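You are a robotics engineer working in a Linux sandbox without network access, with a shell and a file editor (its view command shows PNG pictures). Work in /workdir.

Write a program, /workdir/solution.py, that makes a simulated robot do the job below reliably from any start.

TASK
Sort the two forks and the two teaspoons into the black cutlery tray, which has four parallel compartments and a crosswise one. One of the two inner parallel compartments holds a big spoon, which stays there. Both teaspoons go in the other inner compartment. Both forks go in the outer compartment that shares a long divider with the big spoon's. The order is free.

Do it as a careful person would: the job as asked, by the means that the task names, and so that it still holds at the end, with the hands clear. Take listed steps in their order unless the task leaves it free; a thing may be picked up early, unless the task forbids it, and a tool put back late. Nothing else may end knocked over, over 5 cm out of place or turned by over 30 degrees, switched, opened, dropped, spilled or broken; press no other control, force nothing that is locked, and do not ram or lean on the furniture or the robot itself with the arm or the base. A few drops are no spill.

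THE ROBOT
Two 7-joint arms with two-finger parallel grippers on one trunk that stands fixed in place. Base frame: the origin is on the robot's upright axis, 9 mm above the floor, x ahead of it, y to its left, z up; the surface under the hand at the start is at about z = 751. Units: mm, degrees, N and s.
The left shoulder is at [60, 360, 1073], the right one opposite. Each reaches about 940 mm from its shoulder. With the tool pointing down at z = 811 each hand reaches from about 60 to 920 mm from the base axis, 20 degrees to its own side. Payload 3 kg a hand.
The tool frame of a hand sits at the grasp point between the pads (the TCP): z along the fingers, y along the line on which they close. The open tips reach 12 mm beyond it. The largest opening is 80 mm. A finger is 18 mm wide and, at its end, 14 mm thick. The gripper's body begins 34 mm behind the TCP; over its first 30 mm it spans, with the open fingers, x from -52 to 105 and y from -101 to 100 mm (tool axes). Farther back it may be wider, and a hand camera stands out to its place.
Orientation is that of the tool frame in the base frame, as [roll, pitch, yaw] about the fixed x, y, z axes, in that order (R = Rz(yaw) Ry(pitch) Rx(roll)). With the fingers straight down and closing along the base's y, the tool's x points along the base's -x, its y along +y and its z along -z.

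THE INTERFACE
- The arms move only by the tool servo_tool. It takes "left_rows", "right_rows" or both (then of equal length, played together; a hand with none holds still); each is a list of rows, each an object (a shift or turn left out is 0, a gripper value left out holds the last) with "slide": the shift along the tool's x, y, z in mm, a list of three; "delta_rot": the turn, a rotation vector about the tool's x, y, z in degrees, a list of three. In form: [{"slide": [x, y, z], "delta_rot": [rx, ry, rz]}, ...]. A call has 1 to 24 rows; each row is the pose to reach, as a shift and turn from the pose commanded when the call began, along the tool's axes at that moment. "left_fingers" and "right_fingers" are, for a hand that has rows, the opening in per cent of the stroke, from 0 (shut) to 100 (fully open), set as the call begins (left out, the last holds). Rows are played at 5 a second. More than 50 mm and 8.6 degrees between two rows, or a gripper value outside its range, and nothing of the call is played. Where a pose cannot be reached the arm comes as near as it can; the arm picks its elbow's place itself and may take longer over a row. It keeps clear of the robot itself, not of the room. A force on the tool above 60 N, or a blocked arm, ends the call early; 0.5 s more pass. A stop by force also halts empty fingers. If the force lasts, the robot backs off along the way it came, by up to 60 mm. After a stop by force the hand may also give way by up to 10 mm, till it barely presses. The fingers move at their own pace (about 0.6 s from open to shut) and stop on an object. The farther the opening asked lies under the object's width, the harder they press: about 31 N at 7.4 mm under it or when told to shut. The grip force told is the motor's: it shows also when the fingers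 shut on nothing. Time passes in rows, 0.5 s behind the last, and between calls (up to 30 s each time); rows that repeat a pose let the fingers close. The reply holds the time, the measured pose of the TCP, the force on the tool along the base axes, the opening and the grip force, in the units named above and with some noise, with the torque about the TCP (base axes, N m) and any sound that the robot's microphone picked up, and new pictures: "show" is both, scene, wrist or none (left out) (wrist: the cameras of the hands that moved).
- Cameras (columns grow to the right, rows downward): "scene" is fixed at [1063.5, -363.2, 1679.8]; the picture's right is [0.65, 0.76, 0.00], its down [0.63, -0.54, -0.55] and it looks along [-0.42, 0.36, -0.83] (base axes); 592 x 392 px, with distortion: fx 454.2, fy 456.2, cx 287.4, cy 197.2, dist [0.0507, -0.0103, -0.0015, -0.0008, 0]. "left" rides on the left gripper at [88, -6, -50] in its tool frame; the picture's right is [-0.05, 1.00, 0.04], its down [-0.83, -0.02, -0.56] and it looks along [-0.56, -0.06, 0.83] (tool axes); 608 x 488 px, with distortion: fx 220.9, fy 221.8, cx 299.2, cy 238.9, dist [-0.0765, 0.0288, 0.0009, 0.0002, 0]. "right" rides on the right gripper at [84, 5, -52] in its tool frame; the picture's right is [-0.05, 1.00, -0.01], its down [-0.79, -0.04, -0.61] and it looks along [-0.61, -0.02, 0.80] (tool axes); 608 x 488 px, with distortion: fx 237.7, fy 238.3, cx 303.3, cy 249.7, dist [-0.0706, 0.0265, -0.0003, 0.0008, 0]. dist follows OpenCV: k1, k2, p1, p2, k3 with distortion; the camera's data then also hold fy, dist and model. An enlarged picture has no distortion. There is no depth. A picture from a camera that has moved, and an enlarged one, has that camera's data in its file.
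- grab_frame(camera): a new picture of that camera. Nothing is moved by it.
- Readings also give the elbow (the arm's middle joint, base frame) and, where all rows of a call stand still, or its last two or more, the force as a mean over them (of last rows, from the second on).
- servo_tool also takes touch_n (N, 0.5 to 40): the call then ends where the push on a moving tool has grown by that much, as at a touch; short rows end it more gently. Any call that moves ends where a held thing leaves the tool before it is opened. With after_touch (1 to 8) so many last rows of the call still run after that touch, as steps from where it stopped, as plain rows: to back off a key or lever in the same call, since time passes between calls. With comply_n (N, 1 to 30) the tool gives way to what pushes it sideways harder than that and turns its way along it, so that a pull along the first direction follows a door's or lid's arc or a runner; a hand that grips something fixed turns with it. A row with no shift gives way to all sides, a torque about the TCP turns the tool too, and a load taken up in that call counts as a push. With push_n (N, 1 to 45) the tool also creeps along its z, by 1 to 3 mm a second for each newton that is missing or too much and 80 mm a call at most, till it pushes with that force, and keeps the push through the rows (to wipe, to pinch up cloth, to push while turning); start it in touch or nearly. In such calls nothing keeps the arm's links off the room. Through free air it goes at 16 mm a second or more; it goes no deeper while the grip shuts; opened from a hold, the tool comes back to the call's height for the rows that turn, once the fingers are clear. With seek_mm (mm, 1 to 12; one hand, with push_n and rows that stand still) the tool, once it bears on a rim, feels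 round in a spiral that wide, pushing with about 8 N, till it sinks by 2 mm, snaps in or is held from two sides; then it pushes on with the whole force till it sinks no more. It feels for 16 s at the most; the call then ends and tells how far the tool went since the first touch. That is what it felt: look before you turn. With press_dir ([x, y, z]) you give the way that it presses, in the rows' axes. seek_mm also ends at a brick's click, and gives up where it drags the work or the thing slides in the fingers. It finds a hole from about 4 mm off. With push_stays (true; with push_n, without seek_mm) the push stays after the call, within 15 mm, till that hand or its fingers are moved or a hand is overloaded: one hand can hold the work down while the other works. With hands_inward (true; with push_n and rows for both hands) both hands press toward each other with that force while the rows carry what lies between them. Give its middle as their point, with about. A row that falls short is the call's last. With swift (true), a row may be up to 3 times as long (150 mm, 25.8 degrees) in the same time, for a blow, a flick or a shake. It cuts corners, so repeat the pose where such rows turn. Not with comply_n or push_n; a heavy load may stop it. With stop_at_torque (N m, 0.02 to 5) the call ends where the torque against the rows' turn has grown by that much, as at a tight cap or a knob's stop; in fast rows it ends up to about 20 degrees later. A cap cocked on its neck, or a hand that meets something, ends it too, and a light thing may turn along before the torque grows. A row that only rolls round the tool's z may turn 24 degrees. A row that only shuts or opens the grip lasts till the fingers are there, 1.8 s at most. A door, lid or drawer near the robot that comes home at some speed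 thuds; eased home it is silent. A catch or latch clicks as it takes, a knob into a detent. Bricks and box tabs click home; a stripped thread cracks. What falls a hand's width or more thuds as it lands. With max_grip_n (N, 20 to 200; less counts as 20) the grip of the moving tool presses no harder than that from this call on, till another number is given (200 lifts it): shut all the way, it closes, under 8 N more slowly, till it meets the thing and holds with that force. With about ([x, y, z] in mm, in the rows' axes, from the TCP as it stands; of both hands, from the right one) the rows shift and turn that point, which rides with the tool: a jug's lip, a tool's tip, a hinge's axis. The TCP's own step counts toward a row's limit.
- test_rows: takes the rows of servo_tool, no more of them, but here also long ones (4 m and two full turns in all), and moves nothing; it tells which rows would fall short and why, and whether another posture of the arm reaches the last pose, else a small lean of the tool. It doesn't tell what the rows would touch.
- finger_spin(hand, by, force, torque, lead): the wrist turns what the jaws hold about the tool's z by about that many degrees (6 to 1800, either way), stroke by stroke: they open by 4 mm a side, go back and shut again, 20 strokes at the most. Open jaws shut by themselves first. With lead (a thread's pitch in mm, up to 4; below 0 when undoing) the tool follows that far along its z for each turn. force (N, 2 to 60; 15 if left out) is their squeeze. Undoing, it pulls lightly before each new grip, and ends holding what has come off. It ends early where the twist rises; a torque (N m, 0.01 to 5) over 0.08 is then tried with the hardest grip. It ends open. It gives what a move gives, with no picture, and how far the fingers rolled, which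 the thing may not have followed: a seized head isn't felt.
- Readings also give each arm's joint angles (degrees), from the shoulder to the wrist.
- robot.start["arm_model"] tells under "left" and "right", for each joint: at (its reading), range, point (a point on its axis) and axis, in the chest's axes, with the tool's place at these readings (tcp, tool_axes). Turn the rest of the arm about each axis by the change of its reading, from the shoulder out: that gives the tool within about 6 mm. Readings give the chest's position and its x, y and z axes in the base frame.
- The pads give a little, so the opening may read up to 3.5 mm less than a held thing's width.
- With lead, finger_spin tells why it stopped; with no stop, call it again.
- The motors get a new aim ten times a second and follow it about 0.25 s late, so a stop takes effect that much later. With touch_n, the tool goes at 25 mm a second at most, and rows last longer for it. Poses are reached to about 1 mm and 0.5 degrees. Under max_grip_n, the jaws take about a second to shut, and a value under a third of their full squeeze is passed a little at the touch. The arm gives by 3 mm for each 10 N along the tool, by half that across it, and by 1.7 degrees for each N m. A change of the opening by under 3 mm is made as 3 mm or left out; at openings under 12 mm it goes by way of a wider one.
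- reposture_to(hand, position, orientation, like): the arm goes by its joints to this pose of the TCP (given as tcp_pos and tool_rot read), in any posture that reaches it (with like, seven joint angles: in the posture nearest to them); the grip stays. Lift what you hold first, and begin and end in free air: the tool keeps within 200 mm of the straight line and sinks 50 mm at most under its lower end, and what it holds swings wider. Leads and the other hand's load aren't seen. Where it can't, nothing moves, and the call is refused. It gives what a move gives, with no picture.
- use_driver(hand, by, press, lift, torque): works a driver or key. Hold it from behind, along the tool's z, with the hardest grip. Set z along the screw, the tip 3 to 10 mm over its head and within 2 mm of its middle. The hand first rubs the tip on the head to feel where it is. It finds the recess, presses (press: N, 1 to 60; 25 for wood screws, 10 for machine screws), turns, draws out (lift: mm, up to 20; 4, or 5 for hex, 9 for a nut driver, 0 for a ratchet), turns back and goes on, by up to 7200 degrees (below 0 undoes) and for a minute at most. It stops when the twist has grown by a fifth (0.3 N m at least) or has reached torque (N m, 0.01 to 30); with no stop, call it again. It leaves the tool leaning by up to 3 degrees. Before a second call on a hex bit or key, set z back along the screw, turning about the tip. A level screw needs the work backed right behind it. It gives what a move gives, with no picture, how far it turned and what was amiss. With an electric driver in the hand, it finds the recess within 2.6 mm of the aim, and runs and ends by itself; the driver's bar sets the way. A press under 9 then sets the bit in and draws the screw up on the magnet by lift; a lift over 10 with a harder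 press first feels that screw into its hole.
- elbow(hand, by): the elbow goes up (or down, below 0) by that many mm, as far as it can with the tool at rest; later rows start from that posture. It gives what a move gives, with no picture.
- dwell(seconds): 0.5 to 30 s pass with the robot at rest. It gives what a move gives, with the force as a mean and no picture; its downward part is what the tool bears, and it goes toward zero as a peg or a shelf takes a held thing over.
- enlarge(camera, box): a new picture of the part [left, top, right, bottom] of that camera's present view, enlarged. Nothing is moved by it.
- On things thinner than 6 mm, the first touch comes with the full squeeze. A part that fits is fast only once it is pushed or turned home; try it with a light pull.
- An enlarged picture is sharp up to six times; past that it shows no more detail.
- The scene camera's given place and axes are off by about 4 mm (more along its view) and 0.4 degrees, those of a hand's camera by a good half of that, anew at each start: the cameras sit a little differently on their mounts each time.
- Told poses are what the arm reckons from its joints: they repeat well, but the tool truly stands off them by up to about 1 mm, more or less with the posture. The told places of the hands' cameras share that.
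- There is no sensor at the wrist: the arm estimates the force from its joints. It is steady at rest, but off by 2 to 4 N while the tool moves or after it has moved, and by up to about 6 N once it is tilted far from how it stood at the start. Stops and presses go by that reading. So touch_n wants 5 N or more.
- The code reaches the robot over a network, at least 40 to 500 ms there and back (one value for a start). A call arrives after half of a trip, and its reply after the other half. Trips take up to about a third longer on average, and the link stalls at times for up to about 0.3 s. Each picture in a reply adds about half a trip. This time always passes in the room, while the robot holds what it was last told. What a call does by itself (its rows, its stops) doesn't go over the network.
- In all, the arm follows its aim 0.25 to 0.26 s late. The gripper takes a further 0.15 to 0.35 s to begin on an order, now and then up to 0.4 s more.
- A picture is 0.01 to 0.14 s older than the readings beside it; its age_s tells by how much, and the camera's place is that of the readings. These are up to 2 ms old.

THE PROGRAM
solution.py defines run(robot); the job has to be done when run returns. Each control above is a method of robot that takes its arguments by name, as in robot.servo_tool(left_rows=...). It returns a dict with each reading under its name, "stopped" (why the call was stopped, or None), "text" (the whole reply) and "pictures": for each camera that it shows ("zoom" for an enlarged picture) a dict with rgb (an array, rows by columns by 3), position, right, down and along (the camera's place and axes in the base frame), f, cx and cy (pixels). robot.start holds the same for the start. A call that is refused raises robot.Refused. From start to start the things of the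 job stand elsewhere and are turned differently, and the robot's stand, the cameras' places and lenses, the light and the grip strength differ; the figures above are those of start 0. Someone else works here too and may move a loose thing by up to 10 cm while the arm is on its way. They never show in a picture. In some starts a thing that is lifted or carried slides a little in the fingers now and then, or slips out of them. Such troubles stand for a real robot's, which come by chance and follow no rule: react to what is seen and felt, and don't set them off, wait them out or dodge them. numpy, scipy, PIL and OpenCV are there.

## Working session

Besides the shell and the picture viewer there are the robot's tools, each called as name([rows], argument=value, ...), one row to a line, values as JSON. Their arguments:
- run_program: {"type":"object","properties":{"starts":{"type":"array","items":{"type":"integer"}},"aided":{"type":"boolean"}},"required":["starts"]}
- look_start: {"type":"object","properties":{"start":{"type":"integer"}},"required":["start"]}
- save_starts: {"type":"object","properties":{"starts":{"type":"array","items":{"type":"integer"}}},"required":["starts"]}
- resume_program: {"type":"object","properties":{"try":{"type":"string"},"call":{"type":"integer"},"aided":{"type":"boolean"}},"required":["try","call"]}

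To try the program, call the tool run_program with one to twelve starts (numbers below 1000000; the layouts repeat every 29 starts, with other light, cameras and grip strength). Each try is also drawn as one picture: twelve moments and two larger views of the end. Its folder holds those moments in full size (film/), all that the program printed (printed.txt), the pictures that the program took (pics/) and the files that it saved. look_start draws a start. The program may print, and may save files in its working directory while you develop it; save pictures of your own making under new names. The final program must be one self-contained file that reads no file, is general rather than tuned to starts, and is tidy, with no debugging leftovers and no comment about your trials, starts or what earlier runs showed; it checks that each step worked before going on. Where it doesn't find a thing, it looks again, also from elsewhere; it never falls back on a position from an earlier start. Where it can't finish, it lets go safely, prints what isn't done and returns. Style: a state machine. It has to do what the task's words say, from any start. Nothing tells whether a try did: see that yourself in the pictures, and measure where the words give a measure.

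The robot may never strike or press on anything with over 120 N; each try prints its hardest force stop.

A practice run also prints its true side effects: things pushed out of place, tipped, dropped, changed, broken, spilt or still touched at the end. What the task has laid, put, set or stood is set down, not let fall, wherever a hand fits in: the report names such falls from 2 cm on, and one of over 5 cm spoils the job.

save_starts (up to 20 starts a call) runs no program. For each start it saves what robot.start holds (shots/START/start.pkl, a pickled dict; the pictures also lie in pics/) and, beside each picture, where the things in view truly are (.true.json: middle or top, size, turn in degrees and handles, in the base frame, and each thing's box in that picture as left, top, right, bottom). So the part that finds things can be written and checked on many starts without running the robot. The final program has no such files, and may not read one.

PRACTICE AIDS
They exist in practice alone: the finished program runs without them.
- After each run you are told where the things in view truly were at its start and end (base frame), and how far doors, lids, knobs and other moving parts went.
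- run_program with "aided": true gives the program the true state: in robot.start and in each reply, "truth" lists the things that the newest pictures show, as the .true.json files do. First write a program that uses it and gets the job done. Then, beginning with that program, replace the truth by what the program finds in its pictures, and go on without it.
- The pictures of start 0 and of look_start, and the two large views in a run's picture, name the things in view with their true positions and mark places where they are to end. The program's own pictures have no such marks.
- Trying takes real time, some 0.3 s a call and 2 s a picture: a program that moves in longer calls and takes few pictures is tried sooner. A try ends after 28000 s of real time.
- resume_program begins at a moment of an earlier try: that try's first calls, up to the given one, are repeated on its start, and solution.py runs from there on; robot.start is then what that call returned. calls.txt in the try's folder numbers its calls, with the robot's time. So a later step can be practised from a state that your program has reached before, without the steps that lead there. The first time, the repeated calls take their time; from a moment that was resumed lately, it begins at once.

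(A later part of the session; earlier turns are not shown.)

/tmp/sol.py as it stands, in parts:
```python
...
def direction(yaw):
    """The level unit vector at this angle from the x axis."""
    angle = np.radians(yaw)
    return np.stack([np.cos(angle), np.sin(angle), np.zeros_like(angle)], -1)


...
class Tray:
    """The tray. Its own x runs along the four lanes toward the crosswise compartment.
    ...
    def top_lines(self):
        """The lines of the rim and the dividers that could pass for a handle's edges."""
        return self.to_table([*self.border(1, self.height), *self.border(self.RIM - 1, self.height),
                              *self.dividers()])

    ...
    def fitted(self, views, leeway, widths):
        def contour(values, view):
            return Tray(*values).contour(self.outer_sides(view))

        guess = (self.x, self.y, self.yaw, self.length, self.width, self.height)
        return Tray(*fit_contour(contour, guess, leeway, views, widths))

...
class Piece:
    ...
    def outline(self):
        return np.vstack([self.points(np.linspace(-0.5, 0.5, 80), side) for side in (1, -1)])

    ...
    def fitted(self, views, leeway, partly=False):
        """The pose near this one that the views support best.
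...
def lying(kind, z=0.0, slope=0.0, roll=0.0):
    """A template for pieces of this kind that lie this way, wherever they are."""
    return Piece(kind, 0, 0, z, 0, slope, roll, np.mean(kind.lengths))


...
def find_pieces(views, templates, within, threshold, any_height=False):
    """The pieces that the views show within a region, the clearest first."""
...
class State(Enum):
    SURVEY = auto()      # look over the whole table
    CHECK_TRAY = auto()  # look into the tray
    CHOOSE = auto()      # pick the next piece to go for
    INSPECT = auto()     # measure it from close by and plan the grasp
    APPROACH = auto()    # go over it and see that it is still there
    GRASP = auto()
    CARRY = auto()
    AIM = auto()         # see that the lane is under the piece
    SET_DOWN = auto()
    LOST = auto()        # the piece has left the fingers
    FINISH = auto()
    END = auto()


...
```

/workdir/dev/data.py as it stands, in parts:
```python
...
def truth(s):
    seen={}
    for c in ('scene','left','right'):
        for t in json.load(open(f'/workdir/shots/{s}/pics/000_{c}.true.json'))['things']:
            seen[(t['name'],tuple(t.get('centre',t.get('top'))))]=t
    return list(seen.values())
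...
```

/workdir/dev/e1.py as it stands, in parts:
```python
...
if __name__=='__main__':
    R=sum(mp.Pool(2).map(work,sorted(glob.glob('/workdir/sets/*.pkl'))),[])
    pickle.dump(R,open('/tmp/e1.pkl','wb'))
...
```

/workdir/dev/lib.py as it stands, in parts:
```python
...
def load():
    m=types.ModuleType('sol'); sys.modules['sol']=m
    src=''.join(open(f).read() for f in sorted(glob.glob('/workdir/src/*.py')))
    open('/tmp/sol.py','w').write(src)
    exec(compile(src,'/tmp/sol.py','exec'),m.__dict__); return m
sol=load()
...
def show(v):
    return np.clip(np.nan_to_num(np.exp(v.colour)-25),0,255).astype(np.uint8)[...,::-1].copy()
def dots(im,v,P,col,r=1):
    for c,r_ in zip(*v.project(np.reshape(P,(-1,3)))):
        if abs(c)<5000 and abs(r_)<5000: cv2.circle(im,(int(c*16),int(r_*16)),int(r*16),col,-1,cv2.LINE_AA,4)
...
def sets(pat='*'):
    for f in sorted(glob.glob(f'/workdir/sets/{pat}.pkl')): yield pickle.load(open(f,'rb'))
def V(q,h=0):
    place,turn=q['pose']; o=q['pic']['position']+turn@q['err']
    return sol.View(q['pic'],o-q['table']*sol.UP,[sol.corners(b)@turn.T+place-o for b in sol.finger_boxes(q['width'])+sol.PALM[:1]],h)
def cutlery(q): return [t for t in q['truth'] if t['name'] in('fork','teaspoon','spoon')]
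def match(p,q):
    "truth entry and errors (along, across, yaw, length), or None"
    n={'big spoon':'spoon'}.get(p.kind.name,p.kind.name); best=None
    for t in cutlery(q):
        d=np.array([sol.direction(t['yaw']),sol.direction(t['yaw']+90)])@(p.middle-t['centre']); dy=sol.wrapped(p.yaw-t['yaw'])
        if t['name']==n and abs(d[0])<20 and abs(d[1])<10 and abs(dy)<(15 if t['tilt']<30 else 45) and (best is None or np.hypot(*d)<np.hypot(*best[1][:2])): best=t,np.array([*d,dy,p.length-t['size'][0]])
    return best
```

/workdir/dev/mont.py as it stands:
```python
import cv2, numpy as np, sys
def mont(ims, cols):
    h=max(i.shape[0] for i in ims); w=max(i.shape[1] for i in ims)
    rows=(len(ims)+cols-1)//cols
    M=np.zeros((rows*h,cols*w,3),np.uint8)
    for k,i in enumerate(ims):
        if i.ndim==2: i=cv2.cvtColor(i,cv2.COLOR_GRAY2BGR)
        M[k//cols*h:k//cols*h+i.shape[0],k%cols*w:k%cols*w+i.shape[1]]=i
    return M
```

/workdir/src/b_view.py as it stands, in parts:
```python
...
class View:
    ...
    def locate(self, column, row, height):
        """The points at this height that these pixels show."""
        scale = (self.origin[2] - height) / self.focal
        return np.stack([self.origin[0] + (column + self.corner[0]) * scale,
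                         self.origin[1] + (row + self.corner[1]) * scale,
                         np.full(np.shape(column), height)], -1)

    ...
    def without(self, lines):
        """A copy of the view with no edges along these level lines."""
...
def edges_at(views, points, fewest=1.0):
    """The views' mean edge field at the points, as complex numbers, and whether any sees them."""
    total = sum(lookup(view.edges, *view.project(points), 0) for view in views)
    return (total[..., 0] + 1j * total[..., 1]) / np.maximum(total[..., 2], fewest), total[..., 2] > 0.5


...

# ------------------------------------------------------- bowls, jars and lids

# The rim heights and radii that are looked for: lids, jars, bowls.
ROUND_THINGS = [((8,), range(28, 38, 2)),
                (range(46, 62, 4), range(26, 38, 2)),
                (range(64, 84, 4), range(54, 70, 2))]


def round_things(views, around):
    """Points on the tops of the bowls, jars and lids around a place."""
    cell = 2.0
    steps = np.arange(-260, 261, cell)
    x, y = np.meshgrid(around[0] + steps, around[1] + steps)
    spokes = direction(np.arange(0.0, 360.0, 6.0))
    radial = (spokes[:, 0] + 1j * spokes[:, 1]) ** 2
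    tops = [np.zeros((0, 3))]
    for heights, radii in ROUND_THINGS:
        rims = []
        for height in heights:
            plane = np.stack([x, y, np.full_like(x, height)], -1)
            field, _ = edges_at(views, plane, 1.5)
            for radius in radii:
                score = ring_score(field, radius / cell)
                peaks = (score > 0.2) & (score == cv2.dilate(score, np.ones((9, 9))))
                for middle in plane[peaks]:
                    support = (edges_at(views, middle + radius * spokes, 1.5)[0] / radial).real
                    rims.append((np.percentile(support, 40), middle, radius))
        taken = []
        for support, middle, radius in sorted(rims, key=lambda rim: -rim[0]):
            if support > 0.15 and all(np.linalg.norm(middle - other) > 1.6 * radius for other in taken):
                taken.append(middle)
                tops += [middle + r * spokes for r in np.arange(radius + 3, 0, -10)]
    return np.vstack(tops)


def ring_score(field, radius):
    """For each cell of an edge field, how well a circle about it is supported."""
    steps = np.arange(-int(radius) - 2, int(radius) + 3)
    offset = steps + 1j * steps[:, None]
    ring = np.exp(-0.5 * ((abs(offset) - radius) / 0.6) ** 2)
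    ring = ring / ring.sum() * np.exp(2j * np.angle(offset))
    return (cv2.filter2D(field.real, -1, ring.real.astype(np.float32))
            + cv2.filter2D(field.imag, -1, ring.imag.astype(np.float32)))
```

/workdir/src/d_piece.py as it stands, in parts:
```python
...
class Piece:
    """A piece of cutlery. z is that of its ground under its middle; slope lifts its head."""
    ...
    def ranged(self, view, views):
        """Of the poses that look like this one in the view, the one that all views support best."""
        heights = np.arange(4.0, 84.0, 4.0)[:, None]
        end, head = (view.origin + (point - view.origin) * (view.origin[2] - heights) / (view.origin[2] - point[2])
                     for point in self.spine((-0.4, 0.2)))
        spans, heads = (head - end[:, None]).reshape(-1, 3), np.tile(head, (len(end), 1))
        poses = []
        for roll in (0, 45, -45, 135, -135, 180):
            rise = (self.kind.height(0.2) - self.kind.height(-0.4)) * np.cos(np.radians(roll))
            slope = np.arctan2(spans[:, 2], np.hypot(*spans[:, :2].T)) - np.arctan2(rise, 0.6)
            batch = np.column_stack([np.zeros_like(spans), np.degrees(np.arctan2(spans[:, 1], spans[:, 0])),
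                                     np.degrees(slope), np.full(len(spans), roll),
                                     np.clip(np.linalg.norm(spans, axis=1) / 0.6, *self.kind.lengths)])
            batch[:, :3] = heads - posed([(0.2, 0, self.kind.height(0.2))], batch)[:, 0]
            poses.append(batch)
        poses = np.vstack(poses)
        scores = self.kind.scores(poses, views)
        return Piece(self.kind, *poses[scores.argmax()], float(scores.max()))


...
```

```bash
cd /workdir/dev; cat > e2.py <<'E'
from lib import *
import multiprocessing as mp
cv2.setNumThreads(1)
def templates(): return [sol.lying(k,z,s) for k in(sol.FORK,sol.TEASPOON) for z,s in((4,0),(42,0),(28,20),(28,-20))]+[sol.lying(sol.BIG_SPOON,4)]
def work(f):
    S_=pickle.load(open(f,'rb')); T=sol.Tray(*S_['tray']); out=[]; ims=[]
    for pr in S_['pairs']:
        if pr[0]['state']!='CARRY': continue
        t0=time.time(); Z=[V(pr[1],25),V(pr[3],25)]; W=[V(pr[0]),V(pr[2])]
        Tf=T.fitted(W+Z,(3,3,1,2,2,2),(4,2.5,1.5))
        Z=[v.without(Tf.top_lines()) for v in Z]
        ps=sol.find_pieces(Z,templates(),lambda p:np.ones(len(p),bool),0.25,True)
        s=[]
        for p in ps:
            m=match(p,pr[1])
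            s.append(f"{p.kind.name[:3]} {p.score:.2f} "+(f"t{m[0]['tilt']} s{p.slope:.0f} r{p.roll:.0f} dz{p.z+.055*p.length-m[0]['centre'][2]+S_['z']:.0f}" if m else 'FALSE'))
        out.append(f"{S_['name'][9:]} {pr[1]['i']} {time.time()-t0:.0f}s "+' | '.join(s))
        im=show(Z[0])
        for p in ps: dots(im,Z[0],p.outline()[::2],(0,255,0) if p.score>.42 else (0,0,255),1.2)
        k=310/max(im.shape); ims.append(cv2.resize(im,None,fx=k,fy=k,interpolation=cv2.INTER_AREA))
    return out,ims
if __name__=='__main__':
    R=mp.Pool(2).map(work,sorted(glob.glob('/workdir/sets/009*.pkl')))
    print('\n'.join(sum([r[0] for r in R],[]))); cv2.imwrite('../view/a.png',mont(sum([r[1] for r in R],[]),6))
E
export OMP_NUM_THREADS=1 OPENBLAS_NUM_THREADS=1; time python e2.py
```

```text
10 43 12s for 0.74 t0 s-2 r-0 dz-1 | big 0.67 t0 s1 r3 dz2
10 74 12s tea 0.65 t0 s0 r-5 dz2
10 103 12s tea 0.65 t3 s-0 r1 dz1 | tea 0.64 t0 s1 r-7 dz0 | for 0.30 FALSE
10 135 15s for 0.70 t0 s-2 r0 dz-1 | for 0.65 t0 s-3 r0 dz-0 | big 0.53 t0 s-1 r4 dz6 | tea 0.30 FALSE
11 45 16s for 0.67 t0 s1 r3 dz-3 | big 0.66 t0 s1 r-2 dz-0
11 75 12s big 0.53 t0 s2 r-3 dz3 | tea 0.53 t18 s2 r15 dz3
11 125 11s tea 0.43 t176 s-14 r7 dz-2
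11 156 15s big 0.71 t0 s0 r-2 dz-0 | for 0.62 t0 s-1 r0 dz-1 | for 0.59 t0 s0 r1 dz-3 | for 0.28 t0 s-3 r10 dz-2
3 64 14s for 0.69 t5 s-6 r4 dz-2 | big 0.65 t0 s1 r-3 dz1
3 93 11s for 0.65 t12 s-2 r-7 dz-1 | for 0.61 t24 s-24 r1 dz5
3 140 13s tea 0.70 t13 s1 r-16 dz-1
3 170 12s tea 0.61 t18 s0 r14 dz1 | tea 0.64 t13 s0 r-12 dz-0
4 72 14s 
4 116 11s tea 0.58 t150 s0 r-8 dz-4
4 162 11s big 0.71 t0 s1 r-3 dz1 | tea 0.63 t176 s-14 r7 dz-1 | tea 0.61 t18 s-0 r17 dz0
4 271 16s big 0.69 t17 s0 r13 dz-2 | tea 0.67 t18 s-1 r16 dz-1 | tea 0.63 t176 s-15 r25 dz-4 | for 0.63 t2 s-3 r2 dz1
5 43 15s for 0.65 t3 s1 r-0 dz-1 | tea 0.26 FALSE
5 74 11s tea 0.58 t176 s-13 r-13 dz-1
5 103 13s tea 0.59 t0 s-2 r-6 dz-1
5 134 14s for 0.49 t19 s20 r-4 dz0
7 65 15s for 0.78 t0 s0 r4 dz-2
7 109 14s for 0.77 t2 s-0 r-2 dz-1 | for 0.55 t0 s0 r1 dz-2
7 159 13s tea 0.58 t28 s-26 r-13 dz2
7 187 11s tea 0.59 t30 s-27 r-15 dz3 | tea 0.56 t25 s-24 r4 dz3
8 44 14s for 0.65 t21 s-0 r19 dz0 | big 0.48 t14 s0 r-12 dz0
8 76 12s tea 0.65 t18 s-0 r16 dz0
8 105 13s tea 0.71 t18 s0 r13 dz2 | tea 0.50 t13 s3 r-0 dz2 | tea 0.30 FALSE
8 151 9s for 0.56 t0 s-1 r2 dz-3
9 46 15s big 0.60 t14 s4 r-2 dz3 | tea 0.33 FALSE
9 77 14s for 0.50 t168 s1 r-9 dz4 | big 0.47 t14 s2 r-2 dz3 | for 0.29 t85 s1 r6 dz-1
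9 108 11s tea 0.65 t0 s0 r-6 dz-1 | for 0.61 t168 s3 r-12 dz3 | big 0.54 t14 s1 r-0 dz0 | tea 0.33 FALSE
9 139 11s tea 0.64 t8 s-4 r-10 dz-1 | tea 0.57 t0 s1 r-10 dz1 | big 0.37 t14 s12 r8 dz27 | for 0.31 t85 s1 r-3 dz-2
real	3m32.142s
user	5m31.078s
sys	1m6.194s
```

```bash
cd /workdir/dev; sed -i 's/np.arange(4.0, 84.0, 4.0)/np.arange(0.0, 81.0, 4.0)/' ../src/d_piece.py; cat > e3.py <<'E'
from lib import *
import multiprocessing as mp
cv2.setNumThreads(1)
def work(f):
    S_=pickle.load(open(f,'rb')); out=[]
    for q in S_['singles']:
        place,turn=q['pose']
        if q['state']!='APPROACH' and not 2<q['width']<12: continue
        t=min([t for t in cutlery(q) if t['name']!='spoon'],key=lambda t:np.linalg.norm((t['centre']-place)))
        if np.linalg.norm((t['centre']-place)[:2])>90: continue
        kind=sol.FORK if t['name']=='fork' else sol.TEASPOON
        p=sol.Piece(kind,*t['centre'][:2],t['centre'][2]-t['size'][2]/2-q['table'],t['yaw'],0,0,t['size'][0])
        v=V(q,p.z+8); sense=int(np.sign(turn[:,0]@sol.direction(p.yaw))); sc=[]
        for d in(0,-60,-30,30,60):
            x,y,_=p.middle+d*sol.direction(p.yaw)
            f=sol.replace(p,x=x,y=y).fitted([v],(4,1.5,2,1.5,3,6,0),partly=True); sc.append(f.score)
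            if d==0: e=[(f.middle-p.middle)@sol.direction(p.yaw),f.z-p.z,f.slope]
        out.append((q['state'],t['name'],sense,*sc,*e))
    return out
if __name__=='__main__':
    R=sum(mp.Pool(2).map(work,sorted(glob.glob('/workdir/sets/*.pkl'))),[])
    for key in sorted({r[:3] for r in R}):
        A=np.array([r[3:] for r in R if r[:3]==key]); print(key,len(A),'true',np.percentile(A[:,0],[0,10,50]),'shifted max',A[:,1:5].max(0),'err',A[:,5:].mean(0).round(1),abs(A[:,5:]).max(0).round(1))
E
export OMP_NUM_THREADS=1 OPENBLAS_NUM_THREADS=1; time python e3.py
```

```text
('AIM', 'fork', -1) 4 true [0.59 0.69 0.93] shifted max [0.55 0.83 0.9  0.04] err [-0.4  1.4 -4.7] [4.5 4.4 6.2]
('AIM', 'fork', 1) 7 true [0.51 0.51 0.55] shifted max [0.37 0.83 0.78 0.54] err [-3.  -1.4 -1.1] [8.7 4.9 5.7]
('AIM', 'teaspoon', 1) 12 true [0.59 0.6  0.63] shifted max [0.02 0.58 0.26 0.5 ] err [-1.3 -1.5  1.6] [3.1 3.9 6.2]
('APPROACH', 'fork', -1) 9 true [0.56 0.57 0.67] shifted max [0.24 0.54 0.6  0.26] err [ 0.  -1.8  1.2] [3.1 5.1 2.6]
('APPROACH', 'fork', 1) 26 true [0.49 0.51 0.56] shifted max [0.24 0.65 0.65 0.46] err [-2.6 -0.5 -0.1] [5.5 4.8 2.3]
('APPROACH', 'teaspoon', -1) 4 true [0.48 0.53 0.66] shifted max [0.14 0.44 0.64 0.12] err [ 0.9 -1.8  2.1] [2.4 3.4 4.1]
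('APPROACH', 'teaspoon', 1) 29 true [0.44 0.51 0.57] shifted max [0.15 0.48 0.63 0.17] err [-0.1  1.6  0.5] [2.7 8.  3.3]
('CARRY', 'fork', -1) 3 true [0.04 0.19 0.78] shifted max [0.61 0.61 0.84 0.03] err [1.7 0.2 1.8] [3.1 1.9 6.3]
('CARRY', 'fork', 1) 12 true [0.46 0.5  0.54] shifted max [0.55 0.8  0.58 0.28] err [-3.6 -1.1 -1.6] [7.7 4.6 3.7]
('CARRY', 'teaspoon', -1) 3 true [0.68 0.69 0.73] shifted max [0.29 0.46 0.66 0.03] err [ 1.5  1.3 -1.9] [3.1 4.5 5.9]
('CARRY', 'teaspoon', 1) 13 true [0.39 0.51 0.6 ] shifted max [0.02 0.68 0.3  0.37] err [-2.2 -1.3  0.2] [3.8 4.  4.3]
('GRASP', 'fork', -1) 7 true [0.03 0.04 0.81] shifted max [0.65 0.71 0.85 0.03] err [ 1.6 -0.9  1.1] [7.  2.8 7.9]
('GRASP', 'fork', 1) 21 true [0.45 0.48 0.51] shifted max [0.48 0.74 0.72 0.52] err [-3.8 -2.  -0.8] [7.5 6.5 5.2]
('GRASP', 'teaspoon', -1) 4 true [0.67 0.68 0.73] shifted max [0.37 0.43 0.78 0.03] err [ 0.2 -0.4 -4.3] [3.1 4.7 9.2]
('GRASP', 'teaspoon', 1) 24 true [0.43 0.49 0.59] shifted max [0.02 0.52 0.34 0.42] err [-0.5  0.6 -0.9] [3.1 4.3 2.9]
real	0m8.967s
user	0m15.176s
sys	0m1.313s
```

```bash
cd /workdir; python - <<'E'
s=open('src/b_view.py').read()
a=s.index("def round_things("); b=s.index("def ring_score(")
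s=s[:a]+'''def find_rims(views, around):
    """The rims of the bowls, jars and lids around a place, each as its middle and radius."""
    cell = 2.0
    steps = np.arange(-260, 261, cell)
    x, y = np.meshgrid(around[0] + steps, around[1] + steps)
    radial = (SPOKES[:, 0] + 1j * SPOKES[:, 1]) ** 2
    found = []
    for heights, radii in ROUND_THINGS:
        rims = []
        for height in heights:
            plane = np.stack([x, y, np.full_like(x, height)], -1)
            field, _ = edges_at(views, plane, 1.5)
            for radius in radii:
                score = ring_score(field, radius / cell)
                peaks = (score > 0.15) & (score == cv2.dilate(score, np.ones((9, 9))))
                for middle in plane[peaks]:
                    support = (edges_at(views, middle + radius * SPOKES, 1.5)[0] / radial).real
                    rims.append((np.percentile(support, 40), middle, radius))
        taken = []
        for support, middle, radius in sorted(rims, key=lambda rim: -rim[0]):
            if support > 0.05 and all(np.linalg.norm(middle - other[0]) > 1.6 * radius for other in taken):
                taken.append((middle, radius, support))
        found += taken
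    return found


'''+s[b:]
s=s.replace("range(54, 70, 2))]\n","range(54, 70, 2))]\nSPOKES = direction(np.arange(0.0, 360.0, 6.0))\n")
open('src/b_view.py','w').write(s)
E
cd dev; cat > e4.py <<'E'
from lib import *
import multiprocessing as mp
cv2.setNumThreads(1)
def work(f):
    S_=pickle.load(open(f,'rb')); out=[]
    for pr in S_['pairs']:
        if pr[0]['state']!='INSPECT': continue
        W=[V(pr[0]),V(pr[2])]; Z=V(pr[1])
        c=[t for t in cutlery(pr[1]) if t['name']!='spoon']; ctr=Z.locate(*np.mean(np.nonzero(np.isfinite(Z.grey)),1)[::-1],0)
        t=min(c,key=lambda t:np.linalg.norm((t['centre']-ctr)[:2]))
        if np.linalg.norm((t['centre']-ctr)[:2])>90: continue
        mid=np.array(t['centre']); t0=time.time(); rims=sol.find_rims(W,mid); used=set()
        for o in pr[1]['truth']:
            if not any(k in o['name'] for k in('bowl','jar')): continue
            m=[k for k,r in enumerate(rims) if np.linalg.norm((r[0]-o['centre'])[:2])<15 and abs(r[0][2]-o['size'][2])<15]; used|=set(m)
            d=np.linalg.norm((mid-o['centre'])[:2])-o['size'][0]/2; n='lid' if 'lid' in o['name'] else 'jar' if 'jar' in o['name'] else 'bowl'
            if d<(125 if n!='lid' else 70): out.append((n,S_['name'],pr[0]['i'],round(d),round(float(rims[m[0]][2]),2) if m else 0,np.array([*(rims[m[0]][0]-[*o['centre'][:2],o['size'][2]]),rims[m[0]][1]-o['size'][0]/2]) if m else None))
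        out+=[('F',S_['name'],pr[0]['i'],round(np.linalg.norm((mid-r[0])[:2])-r[1]),round(float(r[2]),2),r[0].round(0)) for k,r in enumerate(rims) if k not in used and np.linalg.norm((mid-r[0])[:2])-r[1]<125]
    return out
if __name__=='__main__':
    R=sum(mp.Pool(2).map(work,sorted(glob.glob('/workdir/sets/*.pkl'))),[])
    for n in('lid','jar','bowl'):
        r=[x for x in R if x[0]==n]; E=np.array([x[5] for x in r if x[4]])
        if len(E): print(n,sorted(x[4] for x in r),E.mean(0),abs(E).max(0),[x[1:4] for x in r if x[4]<.16])
    for x in sorted([x for x in R if x[0]=='F'],key=lambda x:-x[4])[:10]: print(x)
E
export OMP_NUM_THREADS=1 OPENBLAS_NUM_THREADS=1; time python e4.py
```

```text
lid [0.56, 0.74] [ 0.5 -0.5 -1.   0. ] [3. 1. 1. 0.] []
bowl [0.48, 0.51, 0.54, 0.54, 0.55, 0.56, 0.56, 0.57, 0.64, 0.7, 0.7, 0.72, 0.73, 0.75] [-0.79  0.    0.43 -1.86] [9. 6. 7. 6.] []
('F', '008_start1', 24, 106, 0.54, array([ 747., -330.,   46.]))
('F', '007_start0', 38, 120, 0.5, array([ 792., -332.,   54.]))
('F', '008_start12', 50, 123, 0.48, array([ 711., -462.,   58.]))
('F', '008_start6', 24, 61, 0.45, array([ 843., -337.,   46.]))
('F', '007_start0', 77, 82, 0.44, array([ 811., -324.,   50.]))
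('F', '009_start11', 57, 121, 0.44, array([ 783., -189.,   46.]))
('F', '009_start11', 86, 97, 0.44, array([ 790., -162.,   46.]))
('F', '009_start11', 107, 87, 0.44, array([ 807., -249.,   58.]))
('F', '009_start5', 55, 95, 0.44, array([ 778., -200.,   46.]))
('F', '009_start3', 151, 94, 0.43, array([ 829., -200.,   46.]))
real	0m31.045s
user	0m57.605s
sys	0m1.118s
```

```bash
cd /workdir; python - <<'E'
s=open('src/b_view.py').read()
a=s.index("# ------------------------------------------------------- bowls")
s=s[:a]+'''# ------------------------------------------------------- bowls, jars and lids

# The rim heights and radii that are looked for: lids, jars, bowls.
ROUND_THINGS = [((8,), range(28, 38, 2)),
                (range(46, 62, 4), range(26, 38, 2)),
                (range(64, 84, 3), range(54, 70, 2))]
SPOKES = direction(np.arange(0.0, 360.0, 6.0))


def ring_score(field, radius):
    """For each cell of an edge field, how well a circle about it is supported."""
    steps = np.arange(-int(radius) - 2, int(radius) + 3)
    offset = steps + 1j * steps[:, None]
    ring = np.exp(-0.5 * ((abs(offset) - radius) / 0.6) ** 2)
    ring = ring / ring.sum() * np.exp(2j * np.angle(offset))
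    return (cv2.filter2D(field.real, -1, ring.real.astype(np.float32))
            + cv2.filter2D(field.imag, -1, ring.imag.astype(np.float32)))


def rim_support(views, middle, radius):
    """How well most of this circle is supported in the view that shows it worst."""
    supports = []
    for view in views:
        field, seen = edges_at([view], middle + radius * SPOKES)
        if seen.mean() > 0.35:
            supports.append(np.percentile((field / (SPOKES @ (1, 1j, 0)) ** 2).real[seen], 40))
    return min(supports) * (1.0 if len(supports) > 1 else 0.6) if supports else 0.0


def find_rims(views, around):
    """The rims of the bowls, jars and lids around a place, each as its middle and radius."""
    cell = 2.0
    steps = np.arange(-280, 281, cell)
    x, y = np.meshgrid(around[0] + steps, around[1] + steps)
    circles = []
    for heights, radii in ROUND_THINGS:
        for height in heights:
            plane = np.stack([x, y, np.full_like(x, height)], -1)
            field, _ = edges_at(views, plane, 1.5)
            for radius in radii:
                score = ring_score(field, radius / cell)
                peaks = (score > 0.15) & (score == cv2.dilate(score, np.ones((9, 9))))
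                circles += [(rim_support(views, middle, radius), middle, radius) for middle in plane[peaks]]
    rims = []
    for support, middle, radius in sorted(circles, key=lambda circle: -circle[0]):
        if support > 0.15 and all(np.linalg.norm((middle - other)[:2]) > radius for other, _, _ in rims):
            rims.append((middle, radius, support))
    return rims


'''
open('src/b_view.py','w').write(s)
E
cd dev; sed -i "s/    for x in sorted(\[x for x in R if x\[0\]=='F'\]/    print([(x[1][9:],x[3],x[5].astype(int).tolist()) for x in R if x[0]=='bowl' and x[4]])\n&/" e4.py; export OMP_NUM_THREADS=1 OPENBLAS_NUM_THREADS=1; time python e4.py
```

```text
lid [0.55, 0.73] [ 0.5 -0.5 -1.   0. ] [3. 1. 1. 0.] []
bowl [0.6, 0.61, 0.61, 0.64, 0.67, 0.68, 0.69, 0.7, 0.71, 0.72, 0.72, 0.73, 0.76, 0.77] [-0.21  0.29 -1.5  -1.  ] [4. 4. 9. 6.] []
[('0', 124, [2, -1, 0, -2]), ('0', 119, [-1, 1, 0, 0]), ('12', 125, [-4, 4, 3, -6]), ('12', 120, [-3, 2, 3, 0]), ('12', 120, [-3, 2, 3, 0]), ('17', 62, [-2, -1, 0, 0]), ('4', 53, [3, -2, -9, 0]), ('4', 113, [2, 0, 0, -2]), ('4', 84, [0, 0, 0, 0]), ('4', 84, [0, 0, -3, 0]), ('4', 53, [1, 0, -3, -2]), ('4', 53, [3, -2, -9, 0]), ('7', 110, [0, -1, -3, -2]), ('9', 85, [-1, 2, -3, 0])]
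('F', '008_start1', 24, 106, 0.48, array([ 747., -330.,   46.]))
('F', '007_start0', 38, 124, 0.47, array([ 796., -332.,   50.]))
('F', '008_start12', 50, 123, 0.43, array([ 711., -462.,   58.]))
('F', '009_start3', 46, 123, 0.32, array([665., 154.,  50.]))
('F', '009_start3', 26, 125, 0.22, array([663., 170.,  50.]))
('F', '009_start7', 170, 102, 0.22, array([576., -40.,  54.]))
('F', '007_start0', 44, 84, 0.21, array([ 676., -256.,    8.]))
('F', '008_start1', 24, 122, 0.21, array([ 777., -466.,   46.]))
('F', '009_start7', 170, 107, 0.21, array([680., -22.,  46.]))
('F', '007_start0', 77, 15, 0.2, array([ 675., -254.,    8.]))
real	0m40.645s
user	1m15.630s
sys	0m1.097s
```

```bash
cd /workdir/dev; python - <<'E'
from lib import *
import collections
D=collections.defaultdict(set)
for s in range(18):
    T=truth(s)
    for t in T:
        if 'centre' in t: D[t['name']].add(tuple(int(v) for v in t['size']))
for k,v in D.items():
    if any(n in k for n in('bowl','jar','board','mould')): print(k,sorted(v)[:1],sorted(v)[-1:],len(v))
S_=next(sets('009_start4')); pr=[p for p in S_['pairs'] if p[0]['state']=='INSPECT'][0]
cv2.imwrite('../view/a.png',mont([q['pic']['rgb'][...,::-1] for q in (pr[0],pr[2])],2))
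E
```

```text
Traceback (most recent call last):
  File "<stdin>", line 7, in <module>
KeyError: 'size'
```

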